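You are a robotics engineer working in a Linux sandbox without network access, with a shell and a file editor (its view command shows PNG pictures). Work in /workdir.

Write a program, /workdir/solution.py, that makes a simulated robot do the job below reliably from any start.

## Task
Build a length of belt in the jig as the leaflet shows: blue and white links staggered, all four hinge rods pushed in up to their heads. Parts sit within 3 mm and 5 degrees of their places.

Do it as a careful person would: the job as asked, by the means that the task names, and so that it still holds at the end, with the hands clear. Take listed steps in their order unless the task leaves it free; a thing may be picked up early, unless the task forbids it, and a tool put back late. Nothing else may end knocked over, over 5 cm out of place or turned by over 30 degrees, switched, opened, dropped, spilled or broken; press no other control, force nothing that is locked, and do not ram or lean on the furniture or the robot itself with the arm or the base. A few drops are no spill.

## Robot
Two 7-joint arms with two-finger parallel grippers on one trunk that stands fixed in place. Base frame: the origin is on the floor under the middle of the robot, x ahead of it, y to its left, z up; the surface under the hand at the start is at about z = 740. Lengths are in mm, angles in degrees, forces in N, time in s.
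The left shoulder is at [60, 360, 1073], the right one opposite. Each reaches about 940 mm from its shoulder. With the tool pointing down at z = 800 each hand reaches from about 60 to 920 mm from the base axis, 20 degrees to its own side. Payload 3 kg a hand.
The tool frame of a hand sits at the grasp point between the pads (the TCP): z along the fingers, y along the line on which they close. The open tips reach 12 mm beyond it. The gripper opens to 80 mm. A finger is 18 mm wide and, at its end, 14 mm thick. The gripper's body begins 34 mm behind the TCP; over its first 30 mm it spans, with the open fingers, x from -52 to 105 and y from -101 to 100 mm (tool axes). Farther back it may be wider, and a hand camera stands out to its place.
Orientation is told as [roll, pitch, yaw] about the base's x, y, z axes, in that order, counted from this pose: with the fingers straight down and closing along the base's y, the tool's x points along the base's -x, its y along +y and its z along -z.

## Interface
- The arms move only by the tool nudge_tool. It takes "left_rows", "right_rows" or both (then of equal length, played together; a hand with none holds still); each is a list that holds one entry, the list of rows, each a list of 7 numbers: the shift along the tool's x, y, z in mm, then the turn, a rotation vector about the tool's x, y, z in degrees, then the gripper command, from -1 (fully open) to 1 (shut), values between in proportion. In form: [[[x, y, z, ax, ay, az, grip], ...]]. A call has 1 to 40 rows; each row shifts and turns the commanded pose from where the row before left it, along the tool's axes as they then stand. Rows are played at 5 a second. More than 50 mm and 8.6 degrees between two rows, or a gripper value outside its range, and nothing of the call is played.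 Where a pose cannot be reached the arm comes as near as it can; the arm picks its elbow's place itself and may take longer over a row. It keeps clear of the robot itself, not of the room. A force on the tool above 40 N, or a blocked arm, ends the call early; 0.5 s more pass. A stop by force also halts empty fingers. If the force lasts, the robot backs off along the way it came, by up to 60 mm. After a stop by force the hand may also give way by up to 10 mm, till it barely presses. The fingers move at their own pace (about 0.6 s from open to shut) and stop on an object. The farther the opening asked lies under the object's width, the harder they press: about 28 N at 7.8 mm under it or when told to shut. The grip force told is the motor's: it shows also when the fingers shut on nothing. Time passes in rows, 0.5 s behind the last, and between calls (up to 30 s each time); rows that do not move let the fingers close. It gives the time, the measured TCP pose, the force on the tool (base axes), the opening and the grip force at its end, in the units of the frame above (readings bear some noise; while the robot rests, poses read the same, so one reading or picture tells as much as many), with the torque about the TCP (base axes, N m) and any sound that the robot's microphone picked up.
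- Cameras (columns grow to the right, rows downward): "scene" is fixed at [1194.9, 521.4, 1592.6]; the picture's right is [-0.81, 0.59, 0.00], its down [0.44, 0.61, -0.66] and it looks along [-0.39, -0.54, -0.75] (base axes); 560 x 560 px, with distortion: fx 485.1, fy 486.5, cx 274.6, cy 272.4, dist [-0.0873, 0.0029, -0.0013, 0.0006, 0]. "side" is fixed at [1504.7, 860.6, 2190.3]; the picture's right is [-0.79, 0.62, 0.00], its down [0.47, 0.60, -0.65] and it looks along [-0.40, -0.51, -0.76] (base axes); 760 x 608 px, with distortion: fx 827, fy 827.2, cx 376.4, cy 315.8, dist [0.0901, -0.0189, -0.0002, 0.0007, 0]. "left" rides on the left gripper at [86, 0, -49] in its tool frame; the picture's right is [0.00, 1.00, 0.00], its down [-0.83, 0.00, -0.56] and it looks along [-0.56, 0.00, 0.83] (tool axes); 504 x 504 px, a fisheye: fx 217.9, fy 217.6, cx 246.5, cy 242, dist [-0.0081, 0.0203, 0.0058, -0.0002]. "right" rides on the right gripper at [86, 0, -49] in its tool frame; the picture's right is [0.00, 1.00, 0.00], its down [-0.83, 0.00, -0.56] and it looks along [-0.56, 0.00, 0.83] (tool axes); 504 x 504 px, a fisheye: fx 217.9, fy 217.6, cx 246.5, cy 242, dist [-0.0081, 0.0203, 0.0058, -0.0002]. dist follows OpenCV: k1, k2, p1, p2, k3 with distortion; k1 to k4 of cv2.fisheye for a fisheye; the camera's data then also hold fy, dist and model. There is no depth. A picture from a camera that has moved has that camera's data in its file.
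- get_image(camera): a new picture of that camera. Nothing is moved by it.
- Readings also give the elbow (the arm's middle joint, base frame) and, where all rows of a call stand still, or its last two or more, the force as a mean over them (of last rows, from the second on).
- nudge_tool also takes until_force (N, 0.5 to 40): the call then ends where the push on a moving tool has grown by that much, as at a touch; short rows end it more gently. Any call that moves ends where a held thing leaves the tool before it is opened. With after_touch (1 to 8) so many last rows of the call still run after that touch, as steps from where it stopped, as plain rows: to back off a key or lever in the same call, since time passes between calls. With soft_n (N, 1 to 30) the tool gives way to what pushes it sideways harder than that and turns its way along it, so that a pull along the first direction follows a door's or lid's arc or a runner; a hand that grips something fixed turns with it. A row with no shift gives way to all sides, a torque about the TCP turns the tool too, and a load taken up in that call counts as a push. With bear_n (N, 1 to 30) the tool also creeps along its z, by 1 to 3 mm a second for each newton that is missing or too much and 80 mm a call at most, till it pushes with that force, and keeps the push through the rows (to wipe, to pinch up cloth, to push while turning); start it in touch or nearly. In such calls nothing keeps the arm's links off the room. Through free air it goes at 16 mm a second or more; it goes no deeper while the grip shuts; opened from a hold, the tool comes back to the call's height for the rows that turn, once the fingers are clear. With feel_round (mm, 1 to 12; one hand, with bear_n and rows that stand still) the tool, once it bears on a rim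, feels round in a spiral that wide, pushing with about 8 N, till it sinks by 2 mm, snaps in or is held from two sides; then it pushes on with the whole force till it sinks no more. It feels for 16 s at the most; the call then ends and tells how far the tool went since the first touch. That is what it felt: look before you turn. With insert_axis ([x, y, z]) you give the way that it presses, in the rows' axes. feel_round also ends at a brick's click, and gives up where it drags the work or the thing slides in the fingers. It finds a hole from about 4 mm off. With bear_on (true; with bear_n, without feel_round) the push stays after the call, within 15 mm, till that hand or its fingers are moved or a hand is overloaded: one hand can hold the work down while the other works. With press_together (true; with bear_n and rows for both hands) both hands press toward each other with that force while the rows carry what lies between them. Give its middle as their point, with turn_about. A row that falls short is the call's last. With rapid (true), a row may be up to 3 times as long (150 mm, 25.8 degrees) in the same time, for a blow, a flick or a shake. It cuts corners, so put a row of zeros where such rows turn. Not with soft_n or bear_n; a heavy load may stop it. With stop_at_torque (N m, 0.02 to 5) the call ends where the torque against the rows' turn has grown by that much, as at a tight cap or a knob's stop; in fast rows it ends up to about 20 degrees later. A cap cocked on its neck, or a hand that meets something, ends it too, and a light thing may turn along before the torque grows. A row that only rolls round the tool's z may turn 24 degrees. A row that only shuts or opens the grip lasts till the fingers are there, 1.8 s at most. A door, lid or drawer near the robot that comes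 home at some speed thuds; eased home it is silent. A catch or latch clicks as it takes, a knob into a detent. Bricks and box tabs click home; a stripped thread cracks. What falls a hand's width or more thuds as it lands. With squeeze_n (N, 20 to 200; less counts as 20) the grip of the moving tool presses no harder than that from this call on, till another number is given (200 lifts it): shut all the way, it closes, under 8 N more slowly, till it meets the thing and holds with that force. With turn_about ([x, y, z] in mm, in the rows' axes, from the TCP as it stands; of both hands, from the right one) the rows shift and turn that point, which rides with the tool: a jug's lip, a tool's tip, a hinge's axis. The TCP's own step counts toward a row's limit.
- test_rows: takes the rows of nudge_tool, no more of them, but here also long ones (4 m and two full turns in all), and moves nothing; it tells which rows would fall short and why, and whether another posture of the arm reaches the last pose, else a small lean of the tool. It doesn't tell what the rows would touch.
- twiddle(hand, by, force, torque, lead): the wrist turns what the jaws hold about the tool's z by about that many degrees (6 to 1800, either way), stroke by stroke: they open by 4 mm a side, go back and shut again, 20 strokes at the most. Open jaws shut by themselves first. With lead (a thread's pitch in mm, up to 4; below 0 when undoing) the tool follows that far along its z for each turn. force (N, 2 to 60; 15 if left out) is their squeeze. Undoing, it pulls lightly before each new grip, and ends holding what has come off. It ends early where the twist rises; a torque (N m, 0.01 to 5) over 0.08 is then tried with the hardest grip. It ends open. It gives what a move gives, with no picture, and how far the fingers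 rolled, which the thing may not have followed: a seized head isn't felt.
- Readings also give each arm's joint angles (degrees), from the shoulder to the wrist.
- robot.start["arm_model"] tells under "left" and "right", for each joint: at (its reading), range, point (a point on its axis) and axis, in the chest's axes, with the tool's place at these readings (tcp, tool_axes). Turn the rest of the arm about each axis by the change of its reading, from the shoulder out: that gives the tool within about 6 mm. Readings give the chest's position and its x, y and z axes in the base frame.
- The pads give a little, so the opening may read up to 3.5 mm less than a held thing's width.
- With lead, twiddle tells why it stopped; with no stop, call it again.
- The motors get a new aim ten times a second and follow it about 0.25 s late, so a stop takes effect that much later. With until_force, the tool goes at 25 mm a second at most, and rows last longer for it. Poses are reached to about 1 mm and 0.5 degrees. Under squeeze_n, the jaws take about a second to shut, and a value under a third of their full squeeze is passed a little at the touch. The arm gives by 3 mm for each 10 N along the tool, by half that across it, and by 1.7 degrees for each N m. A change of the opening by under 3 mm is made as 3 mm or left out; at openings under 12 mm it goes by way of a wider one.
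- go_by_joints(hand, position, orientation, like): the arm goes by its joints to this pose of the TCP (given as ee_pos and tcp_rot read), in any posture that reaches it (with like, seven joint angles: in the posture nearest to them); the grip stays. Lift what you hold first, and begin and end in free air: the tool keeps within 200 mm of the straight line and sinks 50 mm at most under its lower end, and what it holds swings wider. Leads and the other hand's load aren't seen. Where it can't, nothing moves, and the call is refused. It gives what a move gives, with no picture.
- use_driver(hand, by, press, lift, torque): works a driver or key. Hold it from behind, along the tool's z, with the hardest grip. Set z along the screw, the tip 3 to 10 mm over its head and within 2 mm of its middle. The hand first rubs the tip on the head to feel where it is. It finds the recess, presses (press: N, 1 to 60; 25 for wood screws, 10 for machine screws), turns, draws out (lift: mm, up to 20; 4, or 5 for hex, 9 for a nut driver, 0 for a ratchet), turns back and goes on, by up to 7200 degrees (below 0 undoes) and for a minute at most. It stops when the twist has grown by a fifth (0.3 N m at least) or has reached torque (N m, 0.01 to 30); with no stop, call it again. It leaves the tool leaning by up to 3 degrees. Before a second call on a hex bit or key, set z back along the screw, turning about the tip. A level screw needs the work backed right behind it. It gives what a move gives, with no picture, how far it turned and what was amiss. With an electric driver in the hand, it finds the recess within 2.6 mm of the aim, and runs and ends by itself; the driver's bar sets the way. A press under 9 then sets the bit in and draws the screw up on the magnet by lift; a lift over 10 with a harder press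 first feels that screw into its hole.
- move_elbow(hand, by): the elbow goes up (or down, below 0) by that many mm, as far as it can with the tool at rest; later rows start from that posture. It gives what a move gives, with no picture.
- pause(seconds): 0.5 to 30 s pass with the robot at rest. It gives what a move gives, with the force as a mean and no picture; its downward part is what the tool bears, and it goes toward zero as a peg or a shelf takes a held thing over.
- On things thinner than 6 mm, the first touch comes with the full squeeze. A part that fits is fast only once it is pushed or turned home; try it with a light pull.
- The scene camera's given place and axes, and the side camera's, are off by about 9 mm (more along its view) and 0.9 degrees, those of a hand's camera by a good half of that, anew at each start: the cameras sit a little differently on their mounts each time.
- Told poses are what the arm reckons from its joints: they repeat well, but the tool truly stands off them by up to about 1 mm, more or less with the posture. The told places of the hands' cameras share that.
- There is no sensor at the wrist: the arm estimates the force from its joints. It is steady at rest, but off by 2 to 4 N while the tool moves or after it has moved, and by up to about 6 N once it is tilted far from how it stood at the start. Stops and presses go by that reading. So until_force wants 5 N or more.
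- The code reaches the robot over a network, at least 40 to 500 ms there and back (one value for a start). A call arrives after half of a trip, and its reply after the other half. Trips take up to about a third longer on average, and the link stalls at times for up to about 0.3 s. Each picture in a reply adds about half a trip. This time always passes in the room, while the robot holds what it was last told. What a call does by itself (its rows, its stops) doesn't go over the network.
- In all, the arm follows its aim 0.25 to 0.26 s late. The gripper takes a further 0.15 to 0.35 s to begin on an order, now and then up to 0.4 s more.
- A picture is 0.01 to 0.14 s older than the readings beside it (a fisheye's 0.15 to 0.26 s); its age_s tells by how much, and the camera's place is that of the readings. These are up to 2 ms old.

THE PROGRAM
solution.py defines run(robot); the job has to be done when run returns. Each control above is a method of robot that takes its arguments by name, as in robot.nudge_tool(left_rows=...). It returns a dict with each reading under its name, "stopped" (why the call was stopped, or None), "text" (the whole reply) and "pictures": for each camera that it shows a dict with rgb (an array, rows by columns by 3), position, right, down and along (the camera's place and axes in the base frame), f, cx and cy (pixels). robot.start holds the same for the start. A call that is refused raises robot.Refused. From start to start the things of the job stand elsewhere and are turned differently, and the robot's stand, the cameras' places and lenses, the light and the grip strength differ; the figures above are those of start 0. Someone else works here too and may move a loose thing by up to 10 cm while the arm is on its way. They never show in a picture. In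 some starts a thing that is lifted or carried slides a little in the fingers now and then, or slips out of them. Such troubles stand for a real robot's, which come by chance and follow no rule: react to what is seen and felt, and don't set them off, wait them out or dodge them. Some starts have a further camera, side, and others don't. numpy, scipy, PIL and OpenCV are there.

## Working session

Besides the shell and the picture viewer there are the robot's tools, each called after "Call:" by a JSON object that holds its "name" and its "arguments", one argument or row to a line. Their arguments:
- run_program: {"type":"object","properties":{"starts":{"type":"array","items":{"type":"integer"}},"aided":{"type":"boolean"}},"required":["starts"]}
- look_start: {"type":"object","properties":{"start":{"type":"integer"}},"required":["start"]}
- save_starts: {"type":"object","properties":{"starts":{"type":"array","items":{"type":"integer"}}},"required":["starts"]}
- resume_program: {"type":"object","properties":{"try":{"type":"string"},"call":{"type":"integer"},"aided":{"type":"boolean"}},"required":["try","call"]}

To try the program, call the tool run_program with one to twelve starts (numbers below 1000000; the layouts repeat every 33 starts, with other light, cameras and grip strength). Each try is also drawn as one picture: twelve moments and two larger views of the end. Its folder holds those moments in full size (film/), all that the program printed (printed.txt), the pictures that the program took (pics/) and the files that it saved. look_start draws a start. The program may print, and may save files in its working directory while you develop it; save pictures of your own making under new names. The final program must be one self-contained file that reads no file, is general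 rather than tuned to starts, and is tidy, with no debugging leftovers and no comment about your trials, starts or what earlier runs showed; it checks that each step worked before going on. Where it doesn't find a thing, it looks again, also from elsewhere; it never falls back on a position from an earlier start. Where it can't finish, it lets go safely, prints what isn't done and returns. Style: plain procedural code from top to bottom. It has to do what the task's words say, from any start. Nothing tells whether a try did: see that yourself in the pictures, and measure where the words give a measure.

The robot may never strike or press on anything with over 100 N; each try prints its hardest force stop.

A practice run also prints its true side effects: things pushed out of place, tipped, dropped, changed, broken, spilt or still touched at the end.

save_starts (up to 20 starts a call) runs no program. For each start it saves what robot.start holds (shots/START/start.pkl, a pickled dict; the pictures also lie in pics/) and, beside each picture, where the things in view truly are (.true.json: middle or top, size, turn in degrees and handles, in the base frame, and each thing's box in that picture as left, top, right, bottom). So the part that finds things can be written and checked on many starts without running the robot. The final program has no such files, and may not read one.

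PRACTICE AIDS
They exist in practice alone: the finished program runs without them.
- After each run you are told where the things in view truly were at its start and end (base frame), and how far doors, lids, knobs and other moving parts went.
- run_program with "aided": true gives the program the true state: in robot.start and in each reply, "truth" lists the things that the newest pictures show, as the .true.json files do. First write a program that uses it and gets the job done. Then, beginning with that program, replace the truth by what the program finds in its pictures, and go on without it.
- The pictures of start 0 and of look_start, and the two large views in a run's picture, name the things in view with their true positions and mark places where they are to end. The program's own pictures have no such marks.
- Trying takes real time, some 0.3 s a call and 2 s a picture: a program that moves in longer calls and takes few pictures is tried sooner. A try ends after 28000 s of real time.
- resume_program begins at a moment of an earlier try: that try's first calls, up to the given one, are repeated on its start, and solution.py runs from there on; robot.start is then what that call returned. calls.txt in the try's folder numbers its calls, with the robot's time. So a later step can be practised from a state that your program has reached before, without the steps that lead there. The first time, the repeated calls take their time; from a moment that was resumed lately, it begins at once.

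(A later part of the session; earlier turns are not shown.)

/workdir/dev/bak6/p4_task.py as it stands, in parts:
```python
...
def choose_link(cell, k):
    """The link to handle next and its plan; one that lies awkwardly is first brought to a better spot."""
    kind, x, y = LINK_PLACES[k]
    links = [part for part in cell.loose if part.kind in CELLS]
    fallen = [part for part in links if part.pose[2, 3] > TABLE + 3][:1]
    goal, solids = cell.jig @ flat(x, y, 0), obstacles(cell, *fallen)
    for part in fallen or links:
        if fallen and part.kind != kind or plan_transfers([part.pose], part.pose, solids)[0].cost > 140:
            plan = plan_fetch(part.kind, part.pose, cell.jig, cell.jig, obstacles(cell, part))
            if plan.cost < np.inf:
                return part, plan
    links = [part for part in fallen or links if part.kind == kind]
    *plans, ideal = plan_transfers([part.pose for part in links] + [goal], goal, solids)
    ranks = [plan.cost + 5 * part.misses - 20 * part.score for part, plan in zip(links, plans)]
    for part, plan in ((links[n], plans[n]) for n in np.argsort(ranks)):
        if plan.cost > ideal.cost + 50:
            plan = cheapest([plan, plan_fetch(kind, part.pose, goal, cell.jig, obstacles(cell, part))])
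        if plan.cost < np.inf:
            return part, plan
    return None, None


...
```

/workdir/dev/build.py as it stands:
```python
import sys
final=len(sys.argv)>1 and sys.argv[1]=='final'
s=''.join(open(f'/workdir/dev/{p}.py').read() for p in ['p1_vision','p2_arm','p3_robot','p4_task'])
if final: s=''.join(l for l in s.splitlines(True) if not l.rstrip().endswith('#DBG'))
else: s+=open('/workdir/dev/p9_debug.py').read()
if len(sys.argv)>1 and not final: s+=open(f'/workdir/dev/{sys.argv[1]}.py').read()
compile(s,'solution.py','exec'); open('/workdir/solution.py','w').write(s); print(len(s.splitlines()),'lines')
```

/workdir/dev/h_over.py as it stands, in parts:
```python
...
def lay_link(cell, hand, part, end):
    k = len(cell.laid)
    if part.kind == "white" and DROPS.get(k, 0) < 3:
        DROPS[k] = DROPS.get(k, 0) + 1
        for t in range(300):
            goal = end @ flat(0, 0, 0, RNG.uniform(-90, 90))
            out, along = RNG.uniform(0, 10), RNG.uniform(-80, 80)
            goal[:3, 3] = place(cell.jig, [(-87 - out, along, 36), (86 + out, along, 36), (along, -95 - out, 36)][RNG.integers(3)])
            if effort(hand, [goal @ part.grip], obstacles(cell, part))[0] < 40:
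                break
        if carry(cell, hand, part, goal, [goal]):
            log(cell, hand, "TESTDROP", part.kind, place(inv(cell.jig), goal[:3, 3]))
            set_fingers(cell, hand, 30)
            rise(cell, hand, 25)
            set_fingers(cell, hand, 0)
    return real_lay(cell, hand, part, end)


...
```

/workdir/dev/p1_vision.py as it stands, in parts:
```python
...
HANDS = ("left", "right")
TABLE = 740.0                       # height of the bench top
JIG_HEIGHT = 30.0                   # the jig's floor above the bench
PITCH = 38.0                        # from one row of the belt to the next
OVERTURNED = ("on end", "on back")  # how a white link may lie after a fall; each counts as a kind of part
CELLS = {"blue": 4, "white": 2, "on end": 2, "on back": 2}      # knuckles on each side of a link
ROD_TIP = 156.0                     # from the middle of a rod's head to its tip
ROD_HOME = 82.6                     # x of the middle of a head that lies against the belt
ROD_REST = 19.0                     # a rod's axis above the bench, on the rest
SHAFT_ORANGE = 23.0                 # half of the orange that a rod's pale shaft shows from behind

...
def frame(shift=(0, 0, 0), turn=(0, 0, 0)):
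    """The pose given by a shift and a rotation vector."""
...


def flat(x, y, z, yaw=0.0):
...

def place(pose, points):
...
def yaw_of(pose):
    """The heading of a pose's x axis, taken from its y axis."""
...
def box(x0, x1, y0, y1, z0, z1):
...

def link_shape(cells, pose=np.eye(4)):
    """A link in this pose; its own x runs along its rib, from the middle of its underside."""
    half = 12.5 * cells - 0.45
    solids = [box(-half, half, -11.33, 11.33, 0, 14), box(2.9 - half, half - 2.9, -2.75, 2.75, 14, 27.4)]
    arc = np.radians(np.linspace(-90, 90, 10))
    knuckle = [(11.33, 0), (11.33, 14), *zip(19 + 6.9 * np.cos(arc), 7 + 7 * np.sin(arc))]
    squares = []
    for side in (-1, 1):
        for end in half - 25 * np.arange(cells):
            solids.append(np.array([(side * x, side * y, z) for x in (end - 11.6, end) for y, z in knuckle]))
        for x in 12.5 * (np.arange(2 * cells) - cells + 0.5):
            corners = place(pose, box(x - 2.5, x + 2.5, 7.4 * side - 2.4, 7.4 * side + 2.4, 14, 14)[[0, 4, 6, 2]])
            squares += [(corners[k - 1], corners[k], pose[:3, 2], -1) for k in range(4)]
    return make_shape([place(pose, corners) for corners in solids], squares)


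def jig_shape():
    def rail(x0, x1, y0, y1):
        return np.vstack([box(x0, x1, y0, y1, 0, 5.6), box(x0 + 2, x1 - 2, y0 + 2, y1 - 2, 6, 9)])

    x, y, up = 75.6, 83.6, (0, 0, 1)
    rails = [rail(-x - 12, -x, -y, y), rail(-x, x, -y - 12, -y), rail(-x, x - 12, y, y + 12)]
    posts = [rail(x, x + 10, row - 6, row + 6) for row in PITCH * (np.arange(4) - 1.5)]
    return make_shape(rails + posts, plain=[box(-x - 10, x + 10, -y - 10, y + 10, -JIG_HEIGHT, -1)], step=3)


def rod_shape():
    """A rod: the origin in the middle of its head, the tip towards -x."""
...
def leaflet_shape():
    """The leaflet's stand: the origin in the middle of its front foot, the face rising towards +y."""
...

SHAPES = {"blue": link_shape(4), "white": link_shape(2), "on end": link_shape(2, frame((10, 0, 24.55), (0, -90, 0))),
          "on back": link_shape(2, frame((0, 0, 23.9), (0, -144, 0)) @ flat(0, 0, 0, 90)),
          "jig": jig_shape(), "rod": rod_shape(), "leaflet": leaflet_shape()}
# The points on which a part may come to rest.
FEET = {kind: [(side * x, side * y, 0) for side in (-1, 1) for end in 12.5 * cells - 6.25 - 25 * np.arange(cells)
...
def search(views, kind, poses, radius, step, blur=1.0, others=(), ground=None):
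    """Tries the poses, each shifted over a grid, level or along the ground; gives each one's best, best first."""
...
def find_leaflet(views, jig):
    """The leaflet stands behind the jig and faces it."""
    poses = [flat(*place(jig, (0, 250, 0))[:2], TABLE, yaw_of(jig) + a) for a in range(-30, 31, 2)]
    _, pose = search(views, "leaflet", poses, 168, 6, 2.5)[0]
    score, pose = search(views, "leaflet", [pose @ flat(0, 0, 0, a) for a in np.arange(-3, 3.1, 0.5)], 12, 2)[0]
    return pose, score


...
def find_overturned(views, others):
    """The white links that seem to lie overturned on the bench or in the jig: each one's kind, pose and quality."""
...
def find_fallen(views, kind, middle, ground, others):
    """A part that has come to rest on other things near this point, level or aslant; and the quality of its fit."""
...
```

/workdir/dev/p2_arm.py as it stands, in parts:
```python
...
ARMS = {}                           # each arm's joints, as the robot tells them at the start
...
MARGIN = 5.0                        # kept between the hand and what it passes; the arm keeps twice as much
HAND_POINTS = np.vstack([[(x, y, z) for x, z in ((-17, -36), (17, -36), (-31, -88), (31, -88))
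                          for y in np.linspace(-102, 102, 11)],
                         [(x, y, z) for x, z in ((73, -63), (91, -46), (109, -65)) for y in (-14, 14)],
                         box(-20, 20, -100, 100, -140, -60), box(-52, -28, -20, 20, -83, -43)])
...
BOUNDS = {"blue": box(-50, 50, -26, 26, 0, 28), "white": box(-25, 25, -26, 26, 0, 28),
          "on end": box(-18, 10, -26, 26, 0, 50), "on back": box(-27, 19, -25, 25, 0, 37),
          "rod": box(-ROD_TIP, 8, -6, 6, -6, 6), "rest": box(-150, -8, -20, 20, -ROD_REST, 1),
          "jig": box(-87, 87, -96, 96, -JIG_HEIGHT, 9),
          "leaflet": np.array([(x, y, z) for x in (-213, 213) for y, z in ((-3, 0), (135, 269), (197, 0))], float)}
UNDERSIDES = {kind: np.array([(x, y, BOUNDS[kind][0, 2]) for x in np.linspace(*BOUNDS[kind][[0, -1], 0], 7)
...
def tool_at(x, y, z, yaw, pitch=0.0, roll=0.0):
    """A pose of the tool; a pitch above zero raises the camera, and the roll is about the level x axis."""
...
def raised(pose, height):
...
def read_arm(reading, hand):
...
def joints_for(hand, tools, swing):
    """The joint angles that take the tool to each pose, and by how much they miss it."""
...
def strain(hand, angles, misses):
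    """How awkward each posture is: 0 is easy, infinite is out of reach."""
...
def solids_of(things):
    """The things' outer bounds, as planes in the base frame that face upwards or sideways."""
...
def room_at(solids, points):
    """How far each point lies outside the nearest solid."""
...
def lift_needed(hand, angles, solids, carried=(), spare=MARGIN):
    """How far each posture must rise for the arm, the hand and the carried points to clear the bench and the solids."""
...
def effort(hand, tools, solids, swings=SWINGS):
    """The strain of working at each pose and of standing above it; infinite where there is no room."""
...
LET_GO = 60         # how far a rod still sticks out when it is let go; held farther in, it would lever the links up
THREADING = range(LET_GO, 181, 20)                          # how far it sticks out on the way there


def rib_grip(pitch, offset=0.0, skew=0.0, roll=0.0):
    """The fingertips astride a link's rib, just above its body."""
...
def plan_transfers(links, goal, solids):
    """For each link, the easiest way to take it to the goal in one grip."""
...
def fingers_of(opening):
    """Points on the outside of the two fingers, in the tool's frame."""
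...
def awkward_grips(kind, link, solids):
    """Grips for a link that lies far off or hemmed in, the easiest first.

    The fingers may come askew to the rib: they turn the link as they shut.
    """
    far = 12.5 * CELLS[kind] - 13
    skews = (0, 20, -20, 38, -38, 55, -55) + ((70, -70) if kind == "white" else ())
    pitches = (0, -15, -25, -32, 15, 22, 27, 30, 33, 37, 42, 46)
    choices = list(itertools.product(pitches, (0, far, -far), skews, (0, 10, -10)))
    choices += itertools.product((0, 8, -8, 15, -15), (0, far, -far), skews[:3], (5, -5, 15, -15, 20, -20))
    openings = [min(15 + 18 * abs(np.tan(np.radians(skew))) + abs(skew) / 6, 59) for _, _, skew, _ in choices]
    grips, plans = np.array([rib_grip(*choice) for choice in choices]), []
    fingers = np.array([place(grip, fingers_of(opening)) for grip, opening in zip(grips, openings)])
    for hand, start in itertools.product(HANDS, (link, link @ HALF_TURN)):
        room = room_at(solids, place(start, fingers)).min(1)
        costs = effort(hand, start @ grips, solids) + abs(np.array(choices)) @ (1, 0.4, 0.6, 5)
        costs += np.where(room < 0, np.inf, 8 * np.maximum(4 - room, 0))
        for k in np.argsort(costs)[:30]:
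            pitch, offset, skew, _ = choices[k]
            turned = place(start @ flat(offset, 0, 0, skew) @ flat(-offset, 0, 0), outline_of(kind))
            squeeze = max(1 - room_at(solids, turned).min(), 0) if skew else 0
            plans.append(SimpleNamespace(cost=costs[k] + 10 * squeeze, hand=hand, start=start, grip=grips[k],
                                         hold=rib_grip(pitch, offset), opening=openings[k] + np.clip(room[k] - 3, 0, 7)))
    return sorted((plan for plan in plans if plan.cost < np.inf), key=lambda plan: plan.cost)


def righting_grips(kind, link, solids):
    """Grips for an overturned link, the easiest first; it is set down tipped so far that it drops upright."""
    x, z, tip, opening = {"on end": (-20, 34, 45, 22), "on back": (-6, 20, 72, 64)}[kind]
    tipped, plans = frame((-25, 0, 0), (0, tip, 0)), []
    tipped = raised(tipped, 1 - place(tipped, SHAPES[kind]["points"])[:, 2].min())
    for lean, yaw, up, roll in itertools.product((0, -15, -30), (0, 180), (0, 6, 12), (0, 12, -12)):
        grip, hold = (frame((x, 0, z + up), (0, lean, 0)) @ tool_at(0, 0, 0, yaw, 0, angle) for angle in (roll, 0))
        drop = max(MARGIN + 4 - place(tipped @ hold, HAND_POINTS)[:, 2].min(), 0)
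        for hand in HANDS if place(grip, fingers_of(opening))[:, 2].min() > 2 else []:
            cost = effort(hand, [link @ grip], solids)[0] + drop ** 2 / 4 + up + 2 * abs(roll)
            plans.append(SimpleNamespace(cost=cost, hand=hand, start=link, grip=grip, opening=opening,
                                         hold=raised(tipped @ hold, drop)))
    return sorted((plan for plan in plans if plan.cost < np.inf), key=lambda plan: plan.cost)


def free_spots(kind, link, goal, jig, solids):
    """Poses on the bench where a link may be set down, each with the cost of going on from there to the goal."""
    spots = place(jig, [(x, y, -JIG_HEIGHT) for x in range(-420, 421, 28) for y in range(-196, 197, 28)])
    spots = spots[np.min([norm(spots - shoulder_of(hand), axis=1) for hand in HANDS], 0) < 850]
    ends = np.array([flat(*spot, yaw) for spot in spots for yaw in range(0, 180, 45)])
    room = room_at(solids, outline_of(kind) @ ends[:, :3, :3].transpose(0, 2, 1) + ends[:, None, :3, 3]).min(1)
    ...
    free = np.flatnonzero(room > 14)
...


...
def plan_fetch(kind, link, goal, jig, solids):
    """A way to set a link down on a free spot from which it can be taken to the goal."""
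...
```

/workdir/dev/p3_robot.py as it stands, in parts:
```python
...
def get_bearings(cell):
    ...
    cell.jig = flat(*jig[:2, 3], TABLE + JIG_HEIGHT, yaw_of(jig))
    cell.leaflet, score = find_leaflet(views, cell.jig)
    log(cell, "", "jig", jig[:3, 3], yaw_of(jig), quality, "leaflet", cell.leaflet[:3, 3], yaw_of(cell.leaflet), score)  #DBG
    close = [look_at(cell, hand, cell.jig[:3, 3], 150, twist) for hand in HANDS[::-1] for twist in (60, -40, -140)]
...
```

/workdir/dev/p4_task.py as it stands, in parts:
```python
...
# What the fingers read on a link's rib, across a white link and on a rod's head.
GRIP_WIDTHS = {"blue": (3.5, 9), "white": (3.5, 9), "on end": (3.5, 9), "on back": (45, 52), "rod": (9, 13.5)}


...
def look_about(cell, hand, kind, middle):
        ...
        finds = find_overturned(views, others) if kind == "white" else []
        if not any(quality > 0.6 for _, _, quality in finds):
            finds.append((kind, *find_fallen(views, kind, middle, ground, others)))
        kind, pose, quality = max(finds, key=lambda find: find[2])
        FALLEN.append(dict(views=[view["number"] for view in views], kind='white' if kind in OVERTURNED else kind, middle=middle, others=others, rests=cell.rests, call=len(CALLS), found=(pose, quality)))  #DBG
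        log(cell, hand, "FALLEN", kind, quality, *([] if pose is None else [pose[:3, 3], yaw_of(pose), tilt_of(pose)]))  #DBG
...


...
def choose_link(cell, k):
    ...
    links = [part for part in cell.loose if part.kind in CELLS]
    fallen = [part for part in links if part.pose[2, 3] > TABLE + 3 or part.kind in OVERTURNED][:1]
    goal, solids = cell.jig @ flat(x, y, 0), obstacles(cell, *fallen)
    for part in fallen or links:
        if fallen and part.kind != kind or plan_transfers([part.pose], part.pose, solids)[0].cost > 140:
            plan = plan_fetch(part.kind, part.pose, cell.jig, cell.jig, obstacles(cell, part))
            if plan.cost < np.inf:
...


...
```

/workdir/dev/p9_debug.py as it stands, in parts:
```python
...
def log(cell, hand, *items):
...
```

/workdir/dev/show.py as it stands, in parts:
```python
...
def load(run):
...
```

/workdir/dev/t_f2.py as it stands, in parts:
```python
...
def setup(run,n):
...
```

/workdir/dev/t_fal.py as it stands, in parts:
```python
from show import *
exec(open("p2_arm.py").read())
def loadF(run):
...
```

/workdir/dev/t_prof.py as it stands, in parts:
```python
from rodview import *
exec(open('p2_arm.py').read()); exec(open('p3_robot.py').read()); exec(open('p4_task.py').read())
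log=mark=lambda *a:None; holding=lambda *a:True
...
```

Call:
{"name": "run_program", "arguments": {
  "starts": [144,138,133,134],
  "aided": true
}}

```text
start 144: the program ran to its end; ended at 2214 s after 1204 calls; force stops 0; side effects: none; picture: runs/020_start144/film.png
truly, at the start (base frame, mm): long belt link middle [442.0, -52.0, 754.0], turned -102.0 degrees; short belt link middle [408.0, 322.0, 754.0], turned -72.0 degrees; long belt link middle [590.0, 241.0, 754.0], turned -96.0 degrees; short belt link middle [568.0, 407.0, 754.0], turned -56.0 degrees; long belt link middle [741.0, 205.0, 754.0], turned 157.0 degrees; short belt link middle [411.0, 59.0, 754.0], turned 169.0 degrees; long belt link middle [644.0, -129.0, 754.0], turned 89.0 degrees; short belt link middle [782.0, -37.0, 754.0], turned -31.0 degrees; hinge rod middle [487.0, -295.0, 759.0], turned -112.0 degrees; hinge rod middle [518.0, -308.0, 759.0], turned -112.0 degrees; hinge rod middle [550.0, -321.0, 759.0], turned -112.0 degrees; hinge rod middle [581.0, -334.0, 759.0], turned -112.0 degrees; rod rest middle [536.0, -309.0, 750.0], turned -112.0 degrees
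truly, at the end (base frame, mm): long belt link middle [583.0, 55.0, 784.0], turned -90.0 degrees; short belt link middle [622.0, 79.0, 784.0], turned -90.0 degrees; long belt link middle [622.0, 4.0, 784.0], turned -90.0 degrees; short belt link middle [584.0, -20.0, 784.0], turned -90.0 degrees; long belt link middle [697.0, 5.0, 784.0], turned 90.0 degrees; short belt link middle [659.0, -21.0, 784.0], turned 90.0 degrees; long belt link middle [659.0, 55.0, 784.0], turned 90.0 degrees; short belt link middle [698.0, 80.0, 784.0], turned 90.0 degrees; hinge rod middle [487.0, -295.0, 759.0], turned -112.0 degrees; hinge rod middle [518.0, -308.0, 759.0], turned -112.0 degrees; hinge rod middle [550.0, -321.0, 759.0], turned -112.0 degrees; hinge rod middle [581.0, -334.0, 759.0], turned -112.0 degrees; rod rest middle [536.0, -309.0, 750.0], turned -112.0 degrees
real time 3274 cpu 995

start 138: the program ran to its end; ended at 2582 s after 1336 calls; force stops 0; side effects: none; picture: runs/020_start138/film.png
truly, at the start (base frame, mm): long belt link middle [637.0, 211.0, 754.0], turned -88.0 degrees; short belt link middle [601.0, 419.0, 754.0], turned -45.0 degrees; long belt link middle [429.0, 139.0, 754.0], turned -101.0 degrees; short belt link middle [760.0, 368.0, 754.0], turned 43.0 degrees; long belt link middle [640.0, 315.0, 754.0], turned 13.0 degrees; short belt link middle [513.0, 361.0, 754.0], turned 65.0 degrees; long belt link middle [513.0, -94.0, 754.0], turned 116.0 degrees; short belt link middle [643.0, -119.0, 754.0], turned -59.0 degrees; hinge rod middle [615.0, -310.0, 759.0], turned -85.0 degrees; hinge rod middle [649.0, -307.0, 759.0], turned -85.0 degrees; hinge rod middle [683.0, -304.0, 759.0], turned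 -85.0 degrees; hinge rod middle [717.0, -301.0, 759.0], turned -85.0 degrees; rod rest middle [665.0, -299.0, 750.0], turned -85.0 degrees; belt leaflet middle [899.0, -96.0, 873.0], turned -89.0 degrees
truly, at the end (base frame, mm): 
Not done: the white link of row 3 is not in its place.
Not done: the white link of row 4 is not in its place.
Not done: the blue link of row 4 is not in its place.
Not done: the rod behind row 1 is not pushed home.
Not done: the rod behind row 2 is not pushed home.
Not done: the rod behind row 3 is not pushed home.
Not done: the rod behind row 4 is not pushed home.
real time 4383 cpu 1741

start 133: the program ran to its end; ended at 3553 s after 2075 calls; force stops 0; side effects: none; picture: runs/020_start133/film.png
truly, at the start (base frame, mm): long belt link middle [691.0, 233.0, 754.0], turned -169.0 degrees; short belt link middle [425.0, 306.0, 754.0], turned 48.0 degrees; long belt link middle [434.0, 214.0, 754.0], turned -177.0 degrees; short belt link middle [730.0, 359.0, 754.0], turned 62.0 degrees; long belt link middle [586.0, 366.0, 754.0], turned 173.0 degrees; short belt link middle [809.0, 52.0, 754.0], turned -87.0 degrees; long belt link middle [337.0, -236.0, 754.0], turned -138.0 degrees; short belt link middle [435.0, -107.0, 754.0], turned -105.0 degrees; hinge rod middle [678.0, -298.0, 759.0], turned -82.0 degrees; hinge rod middle [712.0, -293.0, 759.0], turned -82.0 degrees; hinge rod middle [746.0, -288.0, 759.0], turned -82.0 degrees; hinge rod middle [779.0, -283.0, 759.0], turned -82.0 degrees; rod rest middle [728.0, -284.0, 750.0], turned -82.0 degrees; belt leaflet middle [954.0, -95.0, 873.0], turned -91.0 degrees
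truly, at the end (base frame, mm): long belt link middle [621.0, 5.0, 784.0], turned 90.0 degrees; short belt link middle [659.0, -19.0, 784.0], turned 90.0 degrees; long belt link middle [434.0, 214.0, 754.0], turned -177.0 degrees; short belt link middle [764.0, 193.0, 754.0], turned -93.0 degrees; long belt link middle [583.0, 55.0, 784.0], turned 90.0 degrees; short belt link middle [583.0, -19.0, 784.0], turned 89.0 degrees; long belt link middle [660.0, 55.0, 784.0], turned -90.0 degrees; short belt link middle [621.0, 80.0, 784.0], turned 90.0 degrees; hinge rod middle [678.0, -298.0, 759.0], turned -82.0 degrees; hinge rod middle [712.0, -293.0, 759.0], turned -82.0 degrees; hinge rod middle [746.0, -288.0, 759.0], turned -82.0 degrees; hinge rod middle [779.0, -283.0, 759.0], turned -82.0 degrees
Not done: the white link of row 4 is not in its place.
Not done: the blue link of row 4 is not in its place.
Not done: the rod behind row 1 is not pushed home.
Not done: the rod behind row 2 is not pushed home.
Not done: the rod behind row 3 is not pushed home.
Not done: the rod behind row 4 is not pushed home.
real time 5802 cpu 2203

start 134: the program ran to its end; ended at 3981 s after 1856 calls; force stops 0; side effects: none; picture: runs/020_start134/film.png
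truly, at the start (base frame, mm): long belt link middle [848.0, -312.0, 754.0], turned -173.0 degrees; short belt link middle [694.0, -385.0, 754.0], turned -46.0 degrees; long belt link middle [679.0, -204.0, 754.0], turned 113.0 degrees; short belt link middle [824.0, -73.0, 754.0], turned 38.0 degrees; long belt link middle [537.0, -255.0, 754.0], turned 84.0 degrees; short belt link middle [587.0, -373.0, 754.0], turned 125.0 degrees; long belt link middle [428.0, 286.0, 754.0], turned -32.0 degrees; short belt link middle [579.0, 96.0, 754.0], turned 91.0 degrees; hinge rod middle [729.0, 329.0, 759.0], turned 98.0 degrees; hinge rod middle [695.0, 324.0, 759.0], turned 98.0 degrees; hinge rod middle [661.0, 320.0, 759.0], turned 98.0 degrees; hinge rod middle [628.0, 315.0, 759.0], turned 98.0 degrees; rod rest middle [679.0, 316.0, 750.0], turned 98.0 degrees; belt leaflet middle [377.0, -50.0, 873.0], turned 86.0 degrees
truly, at the end (base frame, mm): long belt link middle [848.0, -312.0, 754.0], turned -173.0 degrees; short belt link middle [717.0, 20.0, 784.0], turned 90.0 degrees; long belt link middle [717.0, -55.0, 784.0], turned 90.0 degrees; short belt link middle [863.0, -94.0, 754.0], turned 35.0 degrees; long belt link middle [534.0, -256.0, 754.0], turned 85.0 degrees; short belt link middle [833.0, 33.0, 764.0], turned -177.0 degrees; long belt link middle [428.0, 286.0, 754.0], turned -32.0 degrees; short belt link middle [874.0, -62.0, 762.0], turned 42.0 degrees; hinge rod middle [729.0, 329.0, 759.0], turned 98.0 degrees; hinge rod middle [695.0, 324.0, 759.0], turned 98.0 degrees; hinge rod middle [661.0, 320.0, 759.0], turned 98.0 degrees; hinge rod middle [628.0, 315.0, 759.0], turned 98.0 degrees; rod rest middle [679.0, 316.0, 750.0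], turned 98.0 degrees
Not done: the white link of row 2 is not in its place.
Not done: the blue link of row 2 is not in its place.
Not done: the blue link of row 3 is not in its place.
Not done: the white link of row 3 is not in its place.
Not done: the white link of row 4 is not in its place.
Not done: the blue link of row 4 is not in its place.
Not done: the rod behind row 1 is not pushed home.
Not done: the rod behind row 2 is not pushed home.
Not done: the rod behind row 3 is not pushed home.
Not done: the rod behind row 4 is not pushed home.
real time 5767 cpu 1963
```

```bash
cd /workdir/dev && cat > t_ov4.py <<'E'
import sys,pickle,re,numpy as np
for run in sys.argv[1:]:
    C=pickle.load(open(f'/workdir/runs/{run}/calls.pkl','rb'))[1]
    print('==',run); out=[]
    for l in open(f'/workdir/runs/{run}/log.txt'):
        w=l.split()
        if 'TESTDROP' in l:
            c=int(w[1][1:]); T={}
            for cc in C[c+4:c+22]:
                if cc[0]=='get_image':
                    for t in cc[2].get('truth',[]):
                        if t['name']=='short belt link' and t['tilt']>3: T[tuple(t['centre'])]=t['tilt']
            out.append(f"\n{w[1]} DROP {[(tuple(int(x) for x in k),round(v)) for k,v in T.items()][:2]}")
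        elif 'FALLEN' in l:
            m=re.search(r'FALLEN ([a-z ]+) ([\d.]+)',l); out.append(f"F:{m[1]},{m[2]}")
        elif 'PLAN' in l and ' on ' in l: out.append('P:'+re.search(r'cost (\S+)',l)[1])
        elif 'MISSED' in l: out.append('MISS')
        elif 'LOST on' in l: out.append('tipped')
        elif ' found white' in l and out and out[-1]=='tipped': out.append('UPRIGHT')
    print(' '.join(out))
E
python3 t_ov4.py 020_start144 020_start138 020_start133 020_start134 | cut -c1-260
```

```text
== 020_start144

c93 DROP [] 
c114 DROP [((619, 152, 753), 144)] F:on back,0.75 P:38.65 tipped UPRIGHT 
c178 DROP [((614, -100, 764), 144)] F:white,0.29 
c319 DROP [((662, 172, 753), 144), ((614, -100, 764), 144)] F:on back,0.83 P:39.74 tipped UPRIGHT F:white,0.28 
c527 DROP [((614, -99, 764), 144)] F:white,0.39 
c627 DROP [((614, -99, 764), 144)] F:white,0.32 
c816 DROP [((606, -79, 765), 90)] F:on end,0.84 P:24.89 tipped UPRIGHT 
c863 DROP [] 
c884 DROP [((691, 186, 753), 144)] F:on back,0.78 P:30.84 MISS P:35.71 MISS P:50.99 tipped UPRIGHT 
c989 DROP [((715, 169, 753), 144)] F:on back,0.65 P:31.92 MISS P:37.77 MISS P:54.90 tipped UPRIGHT 
c1061 DROP [((458, -92, 753), 144)] F:on back,0.83 P:32.90 tipped UPRIGHT 
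c1114 DROP []
== 020_start138

c95 DROP [] 
c119 DROP [] 
c144 DROP [((569, 200, 753), 144)] F:on back,0.75 P:42.29 tipped UPRIGHT 
c234 DROP [] 
c259 DROP [((611, 162, 754), 178)] F:on back,0.55 P:19.71 F:on back,0.46 
c386 DROP [((611, 162, 754), 178), ((698, -192, 753), 144)] F:on back,0.84 P:39.90 tipped UPRIGHT F:on end,0.39 
c691 DROP [((611, 162, 754), 178)] F:on back,0.37 
c792 DROP [((611, 162, 754), 178)] F:on back,0.39 
c892 DROP [] F:white,0.40 F:white,0.40 F:white,0.36 F:white,0.36 F:on back,0.46
== 020_start133

c111 DROP [] 
c131 DROP [((701, 164, 754), 180)] F:white,0.27 
c233 DROP [((423, 8, 753), 144), ((701, 164, 754), 180)] F:on back,0.66 P:29.09 tipped UPRIGHT F:white,0.22 
c481 DROP [((478, -7, 753), 144), ((701, 164, 754), 180)] F:on back,0.75 P:43.42 tipped F:on back,0.77 P:25.97 tipped UPRIGHT F:white,0.25 F:white,0.22 
c882 DROP [((764, 193, 754), 180), ((693, 170, 753), 144)] F:on back,0.73 P:38.67 tipped UPRIGHT F:on end,0.52 P:37.92 F:white,0.17 
c1282 DROP [((448, 13, 753), 144), ((764, 193, 754), 180)] F:on back,0.65 P:39.37 tipped UPRIGHT F:white,0.23 
c1489 DROP [((764, 193, 754), 180)] F:white,0.29 
c1597 DROP [((764, 193, 754), 180)] F:on back,0.35 F:white,0.31 F:on end,0.36 F:white,0.32 F:white,0.32
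== 020_start134

c103 DROP [] 
c128 DROP [((578, -186, 753), 144)] F:on back,0.80 P:35.66 MISS P:42.68 MISS P:56.36 MISS P:57.51 MISS P:62.44 F:on back,0.71 P:61.63 MISS P:82.06 MISS P:86.21 MISS P:90.81 MISS P:89.82 F:on back,0.79 P:91.04 MISS P:90.26 MISS P:100.59 MISS P:101.01 MISS P:105
c360 DROP [((814, -53, 762), 112)] F:on end,0.43 
c494 DROP [((750, 146, 753), 144), ((814, -53, 762), 112)] F:on back,0.70 P:19.57 F:on back,0.70 P:19.63 tipped UPRIGHT F:white,0.23 
c789 DROP [((814, -53, 762), 112)] F:white,0.28 
c891 DROP [((833, 33, 764), 104), ((814, -53, 762), 112)] F:on back,0.29 MISS MISS MISS MISS F:white,0.66 MISS MISS MISS MISS F:white,0.63 MISS MISS MISS MISS F:white,0.64 MISS MISS MISS MISS F:on back,0.55 P:44.32 F:on back,0.26 MISS MISS MISS MISS F:white,0.
```

```bash
cd /workdir/runs && grep -E "PLAN.* on |close on|down |MISSED|gripped" 020_start144/log.txt | awk '$2>="c88" && length($2)==4' | head -13 | cut -c1-150; echo; grep -E "PLAN.* on |close on|down |MISSED" 020_start134/log.txt | sed -n 4,19p | cut -c1-150; echo; grep -E "PLAN|down |MISSED|FALLEN" 020_start134/log.txt | grep -A6 -m1 "FALLEN white 0.66" | cut -c1-150
```

```text
1645s c902 #130 l PLAN 5 on back [695.0 179.0 740.0] cost 30.84 [0.0 -15.0 0.0] -6.00 to [584.2 253.6 740.0]
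1689s c911 #131 l close on back [695.8 178.1 740.0] -59.67 moved 1.14 0.66 aslant [-1.3 0.2 0.5] [0.3 0.8 -0.1] 0.79
1693s c913 #131 l down 8.53 [0.8 0.2 8.5]
1693s c913 #131 l MISSED 64.30
1696s c915 #131 l PLAN 5 on back [695.8 178.1 740.0] cost 35.71 [0.0 -30.0 0.0] -6.00 to [612.2 225.7 740.0]
1705s c919 #132 l close on back [695.3 177.0 740.0] -61.34 moved 1.67 0.48 aslant [-2.0 0.9 0.5] [0.1 1.5 1.6] 0.77
1709s c921 #132 l down 9.01 [0.5 -0.1 9.0]
1709s c921 #132 l MISSED 64.30
1712s c923 #132 l PLAN 5 on back [695.1 179.2 740.5] cost 50.99 [0.0 -15.0 0.0] -6.00 to [584.2 253.6 740.0]
1721s c927 #133 l close on back [695.1 179.1 740.5] -60.01 moved 0.31 0.63 aslant [0.4 -0.1 0.5] [-0.0 -1.7 -0.1] 0.76
1725s c929 #133 l down 0.40 [0.3 -0.2 0.1]
1727s c930 #133 l gripped 48.60 31.00 [-1.0, 0.0, 1.2]
1758s c950 #135 l down 0.32 [0.2 -0.2 -0.1]

279s c146 #20 r PLAN 1 on back [571.3 -182.0 740.0] cost 35.66 [0.0 -30.0 0.0] -6.00 to [632.0 -254.4 740.0]
325s c155 #21 r close on back [571.8 -180.0 740.0] 141.48 moved 2.04 0.55 aslant [-1.5 0.4 0.4] [0.0 1.4 0.9] 0.68
332s c159 #21 r down 17.50 [-0.2 -0.2 17.5]
332s c159 #21 r MISSED 64.00
335s c161 #21 r PLAN 1 on back [572.7 -181.3 740.4] cost 42.68 [0.0 -15.0 0.0] -6.00 to [632.0 -254.4 740.0]
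343s c165 #22 r close on back [572.2 -181.2 740.4] 142.92 moved 0.58 0.72 aslant [0.7 0.2 -0.1] [0.1 -0.9 0.3] 0.74
347s c167 #22 r down 17.93 [-0.6 0.5 17.9]
347s c167 #22 r MISSED 64.00
350s c169 #22 r PLAN 1 on back [572.2 -181.2 740.4] cost 56.36 [-46.6 -0.0 173.9] -6.00 to [632.0 -254.4 740.0]
363s c174 #23 r close on back [572.2 -181.6 740.4] 143.05 moved 0.32 0.86 aslant [0.7 0.1 0.3] [0.2 -1.9 -0.0] 0.91
367s c176 #23 r down 11.72 [-0.6 -0.0 11.7]
367s c176 #23 r MISSED 64.00
371s c178 #23 r PLAN 1 on back [572.2 -181.6 740.4] cost 57.51 [0.0 -15.0 0.0] -6.00 to [632.0 -254.4 740.0]
384s c183 #24 r close on back [572.1 -181.1 740.4] 142.45 moved 0.59 0.60 aslant [0.0 0.2 0.4] [0.1 -1.3 0.5] 0.70
394s c189 #24 r down 6.13 [-0.6 0.3 6.1]
394s c189 #24 r MISSED 64.00

2211s c1032 #155 r FALLEN white 0.66 [831.4 -77.3 739.7] 40.80 0.39
2364s c1105 #167 r PLAN 2 white [831.4 -77.3 739.7] cost 61.86 [0.0 -25.0 0.0] 12.00 to [800.0 -198.4 740.0]
2383s c1112 #168 r down 29.73 [1.9 1.7 29.6]
2383s c1112 #168 r MISSED 21.90
2386s c1114 #168 r PLAN 2 white [831.3 -77.6 739.7] cost 70.45 [2.6 14.8 -19.9] 12.00 to [800.0 -226.4 740.0]
2404s c1121 #169 r down 32.54 [2.7 0.5 32.4]
2404s c1121 #169 r MISSED 31.90
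```

```bash
cd /workdir/dev && python3 show.py 020_start134 zoom 21 22 23 && python3 - <<'E'
from t_f2 import *
for run,n in (('020_start134',20),('020_start144',130)):
    f,S=setup(run,n); P=f['found'][0]
    for lean,up in ((0,0),(-15,0),(-30,0),(-15,6),(-15,12),(0,12)):
        g=frame((-6,0,20+up),(0,lean,0))@tool_at(0,0,0,0)
        print(run,lean,up,[room_at(S,place(P@g,fingers_of(o))).min().round(1) for o in (64,58)])
E
```

```text
020_start134 0 0 [np.float64(-11.2), np.float64(-9.0)]
020_start134 -15 0 [np.float64(-13.5), np.float64(-12.0)]
020_start134 -30 0 [np.float64(-16.7), np.float64(-14.2)]
020_start134 -15 6 [np.float64(-13.5), np.float64(-12.0)]
020_start134 -15 12 [np.float64(-9.9), np.float64(-9.9)]
020_start134 0 12 [np.float64(-8.0), np.float64(-8.0)]
020_start144 0 0 [np.float64(-20.0), np.float64(-20.0)]
020_start144 -15 0 [np.float64(-21.9), np.float64(-21.9)]
020_start144 -30 0 [np.float64(-22.9), np.float64(-22.6)]
020_start144 -15 6 [np.float64(-15.9), np.float64(-15.9)]
020_start144 -15 12 [np.float64(-9.9), np.float64(-9.9)]
020_start144 0 12 [np.float64(-8.0), np.float64(-8.0)]
```

View /workdir/v/s.png

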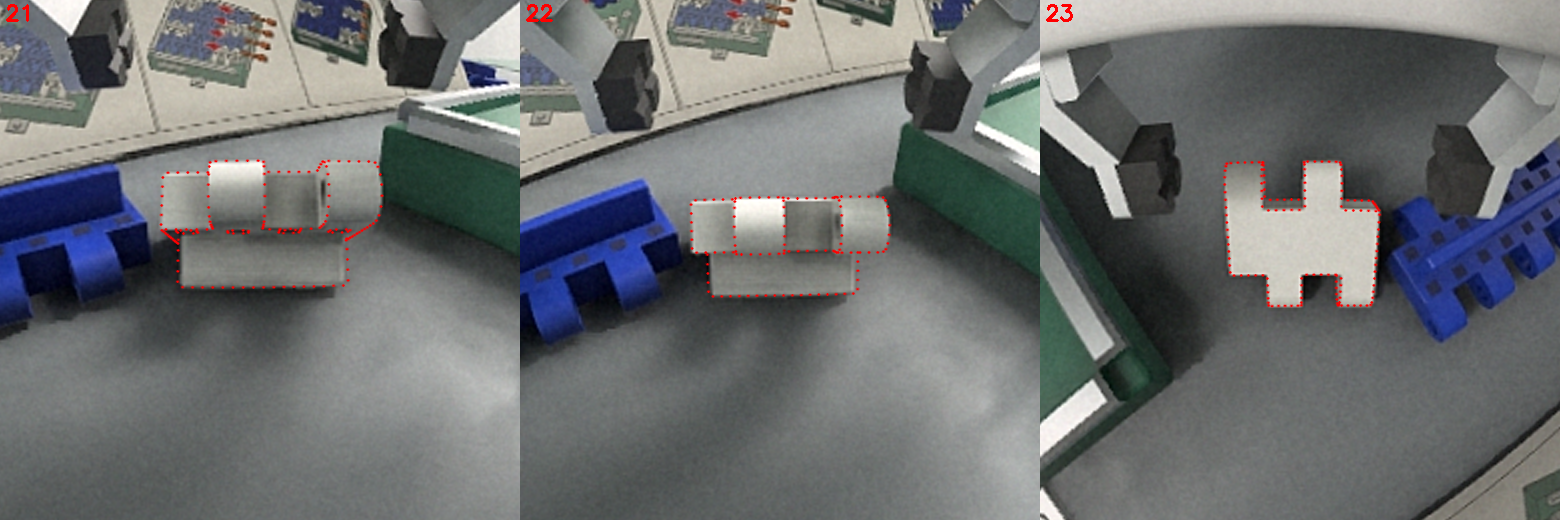

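```bash
cd /workdir/dev && python3 - <<'E'
def rep(a,b):
    global s
    assert s.count(a)==1,(a,s.count(a)); s=s.replace(a,b)
s=open('p1_vision.py').read()
rep('''OVERTURNED = ("on end", "on back")  # how a white link may lie after a fall; each counts as a kind of part
CELLS = {"blue": 4, "white": 2, "on end": 2, "on back": 2}      # knuckles on each side of a link
''','')
rep('''SHAPES = {"blue": link_shape(4), "white": link_shape(2), "on end": link_shape(2, frame((10, 0, 24.55), (0, -90, 0))),
          "on back": link_shape(2, frame((0, 0, 23.9), (0, -144, 0)) @ flat(0, 0, 0, 90)),
          "jig": jig_shape(), "rod": rod_shape(), "leaflet": leaflet_shape()}
''','''# The poses in which a white link may lie after a fall; each counts as a kind of link.
OVERTURNED = {"on end": frame((10, 0, 24.55), (0, -90, 0)),
              "on back": frame((0, 0, 23.9), (0, -144, 0)) @ flat(0, 0, 0, 90),
              "on rib": frame((0, 0, 27.4), (0, -180, 0)) @ flat(0, 0, 0, 90)}
CELLS = {"blue": 4, "white": 2, **dict.fromkeys(OVERTURNED, 2)}     # knuckles on each side of a link
SHAPES = {"jig": jig_shape(), "rod": rod_shape(), "leaflet": leaflet_shape(),
          **{kind: link_shape(cells, OVERTURNED.get(kind, frame())) for kind, cells in CELLS.items()}}
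''')
rep("def link_shape(cells, pose=np.eye(4)):","def link_shape(cells, pose):")
open('p1_vision.py','w').write(s)

s=open('p2_arm.py').read()
rep('''          "on end": box(-18, 10, -26, 26, 0, 50), "on back": box(-27, 19, -25, 25, 0, 37),
          "rod": box(-ROD_TIP, 8, -6, 6, -6, 6), "rest": box(-150, -8, -20, 20, -ROD_REST, 1),
          "jig": box(-87, 87, -96, 96, -JIG_HEIGHT, 9),
''','''          "on end": box(-18, 10, -26, 26, 0, 50), "on back": box(-27, 19, -25, 25, 0, 37),
          "on rib": box(-26, 26, -25, 25, 0, 28), "jig": box(-87, 87, -96, 96, -JIG_HEIGHT, 9),
          "rod": box(-ROD_TIP, 8, -6, 6, -6, 6), "rest": box(-150, -8, -20, 20, -ROD_REST, 1),
''')
old=s[s.index('def righting_grips'):s.index('def free_spots')]
rep(old,'''def righting_grips(kind, link, solids):
    """Grips for an overturned link, the easiest first; it is set down tipped over to its next resting pose."""
    x, z, tip, opening = RIGHTING[kind]
    tipped, plans = frame((-25, 0, 0), (0, tip, 0)), []
    tipped = raised(tipped, 1 - place(tipped, SHAPES[kind]["points"])[:, 2].min())
    for lean, yaw, up, roll in itertools.product((0, -15, -30), (0, 180), (0, 6, 12), (0, 12, -12)):
        grip, hold = (frame((x, 0, z + up), (0, lean, 0)) @ tool_at(0, 0, 0, yaw, 0, angle) for angle in (roll, 0))
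        drop = max(MARGIN + 4 - place(tipped @ hold, HAND_POINTS)[:, 2].min(), 0)
        fingers = place(link @ grip, fingers_of(opening))
        crowding = max(-room_at(solids, fingers).min(), 0)
        for hand in HANDS if crowding < 10 and fingers[:, 2].min() > link[2, 3] + 2 else []:
            cost = effort(hand, [link @ grip], solids)[0] + drop ** 2 / 4 + up + 2 * abs(roll) + 4 * crowding
            plans.append(SimpleNamespace(cost=cost, hand=hand, start=link, grip=grip, opening=opening,
                                         hold=raised(tipped @ hold, drop)))
    return sorted((plan for plan in plans if plan.cost < np.inf), key=lambda plan: plan.cost)


''')
rep('''# how far it sticks out on the way there
''','''# how far it sticks out on the way there
# For an overturned link: x and z of the point to grip, how far to tip it, and the opening of the fingers.
RIGHTING = {"on end": (-20, 34, 45, 22), "on back": (-6, 20, 72, 60), "on rib": (0, 22, 40, 60)}
''')
open('p2_arm.py','w').write(s)

s=open('p4_task.py').read()
rep('''GRIP_WIDTHS = {"blue": (3.5, 9), "white": (3.5, 9), "on end": (3.5, 9), "on back": (45, 52), "rod": (9, 13.5)}
''','''GRIP_WIDTHS = {"blue": (3.5, 9), "white": (3.5, 9), "on end": (3.5, 9), "on back": (45, 52), "on rib": (45, 52),
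               "rod": (9, 13.5)}
''')
rep("if part.pose[2, 3] > TABLE + 3 or part.kind in OVERTURNED][:1]","if part.pose[2, 3] > TABLE + 3][:1]")
rep('''        if fallen and part.kind != kind or plan_transfers([part.pose], part.pose, solids)[0].cost > 140:
''','''        astray = part.kind in OVERTURNED or (fallen and part.kind != kind)
        if astray or plan_transfers([part.pose], part.pose, solids)[0].cost > 140:
''')
rep('''        if not any(quality > 0.6 for _, _, quality in finds):
            finds.append((kind, *find_fallen(views, kind, middle, ground, others)))
        kind, pose, quality = max(finds, key=lambda find: find[2])
''','''        kind, pose, quality = max(finds or [(kind, *find_fallen(views, kind, middle, ground, others))],
                                  key=lambda find: find[2])
''') if False else None
open('p4_task.py','w').write(s)
E
cat > t_ov5.py <<'E'
from t_f2 import *
for run in ('020_start133','020_start138','020_start134'):
    F=loadF(run); st=pickle.load(open(f'/workdir/runs/{run}/calls.pkl','rb'))[0]; ARMS.update({h:read_arm(st,h) for h in HANDS})
    for f in F[:3]:
        S=solids_of(f['others']+f['rests']); jig=f['others'][0][1]
        R=sorted(find_overturned(f['V'],f['others']),key=lambda r:-r[2]); print(run,f['views'][-1]+1,[(k,round(q,2)) for k,p,q in R][:5],[(round(t['tilt'])) for t in f['true']],end=' ')
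        if R and R[0][2]>.6:
            k,P,q=R[0]; p=plan_fetch(k,P,jig,jig,S); print(p.cost,end='')
        print()
E
timeout 570 python3 t_ov5.py
```

```text
020_start133 22 [('on rib', 0.78), ('on rib', 0.78), ('on rib', 0.78), ('on rib', 0.41), ('on back', 0.25)] [180] 33.63833162551671
020_start133 38 [('on rib', 0.73), ('on rib', 0.72), ('on back', 0.66), ('on back', 0.65), ('on back', 0.65)] [144, 180] 34.80606426961528
020_start133 54 [('on rib', 0.73)] [180] 33.417522190066926
020_start138 22 [('on back', 0.75), ('on back', 0.75), ('on back', 0.75), ('on rib', 0.44), ('on rib', 0.27)] [144] 42.293677231459384
020_start138 34 [('on rib', 0.69), ('on rib', 0.69), ('on rib', 0.68), ('on back', 0.55), ('on rib', 0.42)] [178] 35.09495317899699
020_start138 38 [('on back', 0.46), ('on rib', 0.4), ('on rib', 0.26)] [178] 
020_start134 20 [('on back', 0.8), ('on back', 0.8), ('on back', 0.8), ('on back', 0.51), ('on back', 0.23)] [144] 86.80740080333109
020_start134 28 [('on back', 0.71), ('on back', 0.71), ('on back', 0.71), ('on end', 0.55), ('on rib', 0.47)] [144] 86.90163051664301
020_start134 36 [('on back', 0.79), ('on back', 0.79), ('on back', 0.79), ('on end', 0.56), ('on end', 0.49)] [144] 86.87529933608998
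```

```bash
cd /workdir/dev && python3 build.py final && awk 'length>120{print FNR": "$0}' ../solution.py; python3 -m pyflakes ../solution.py 2>&1 | head; python3 - <<'E'
import ast,re
s=open('/workdir/solution.py').read(); t=ast.parse(s)
names=[n.name for n in t.body if isinstance(n,ast.FunctionDef)]+[x.id for n in t.body if isinstance(n,ast.Assign) for x in n.targets if isinstance(x,ast.Name)]
print('unused globals',[n for n in names if len(re.findall(r'\b'+n+r'\b',s))<2])
for f in t.body:
    if isinstance(f,ast.FunctionDef):
        st={n.id for n in ast.walk(f) if isinstance(n,ast.Name) and isinstance(n.ctx,ast.Store)}|{a.arg for a in f.args.args}
        ld={n.id for n in ast.walk(f) if isinstance(n,ast.Name) and isinstance(n.ctx,ast.Load)}
        if st-ld-{'_','repeat','attempt'}: print(f.name,st-ld-{'_','repeat','attempt'})
E
```

```text
1634 lines
680:             cost = np.maximum(strain(hand, angles, misses), strain(hand, *joints_for(hand, raised(tools[todo], 45), swing)))
816:                                          hold=rib_grip(pitch, offset), opening=openings[k] + np.clip(room[k] - 3, 0, 7)))
1001:             if lift_needed(hand, np.linspace(angles[here], angles[there], 3 * (there - here)), solids, carried).max() < 2:
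python3.13: No module named pyflakes
unused globals ['run']
jig_shape {'up'}
get_bearings {'score'}
```

```bash
cd /workdir/dev && python3 - <<'E'
def rep(a,b,n=1):
    global s
    assert s.count(a)==n,(a,s.count(a)); s=s.replace(a,b)
s=open('p1_vision.py').read()
rep("x, y, up = 75.6, 83.6, (0, 0, 1)","x, y = 75.6, 83.6")
rep('''    score, pose = search(views, "leaflet", [pose @ flat(0, 0, 0, a) for a in np.arange(-3, 3.1, 0.5)], 12, 2)[0]
    return pose, score
''','''    return search(views, "leaflet", [pose @ flat(0, 0, 0, a) for a in np.arange(-3, 3.1, 0.5)], 12, 2)[0][1]
''')
rep("SHAFT_ORANGE = 23.0                 # half of the orange that a rod's pale shaft shows from behind","SHAFT_ORANGE = 23.0                 # red over green, above which a rod's pale shaft is taken as seen")
open('p1_vision.py','w').write(s)
s=open('p2_arm.py').read()
rep('''            cost = np.maximum(strain(hand, angles, misses), strain(hand, *joints_for(hand, raised(tools[todo], 45), swing)))
''','''            above = joints_for(hand, raised(tools[todo], 45), swing)
            cost = np.maximum(strain(hand, angles, misses), strain(hand, *above))
''')
rep('''            plans.append(SimpleNamespace(cost=costs[k] + 10 * squeeze, hand=hand, start=start, grip=grips[k],
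                                         hold=rib_grip(pitch, offset), opening=openings[k] + np.clip(room[k] - 3, 0, 7)))
''','''            opening = openings[k] + np.clip(room[k] - 3, 0, 7)
            plans.append(SimpleNamespace(cost=costs[k] + 10 * squeeze, hand=hand, start=start, grip=grips[k],
                                         hold=rib_grip(pitch, offset), opening=opening))
''')
open('p2_arm.py','w').write(s)
s=open('p3_robot.py').read()
rep('''            if lift_needed(hand, np.linspace(angles[here], angles[there], 3 * (there - here)), solids, carried).max() < 2:
''','''            stride = np.linspace(angles[here], angles[there], 3 * (there - here))
            if lift_needed(hand, stride, solids, carried).max() < 2:
''')
rep("cell.leaflet, score = find_leaflet","cell.leaflet = find_leaflet",2)
rep("yaw_of(cell.leaflet), score)","yaw_of(cell.leaflet))",2)
open('p3_robot.py','w').write(s)
E
sed -i 's/DROPS.get(k, 0) < 3/DROPS.get(k, 0) < 2/' h_over.py; grep -n "find_leaflet" t_mock.py; python3 build.py h_over && mkdir -p bak7 && cp p*.py bak7/
```

```text
1761 lines
```

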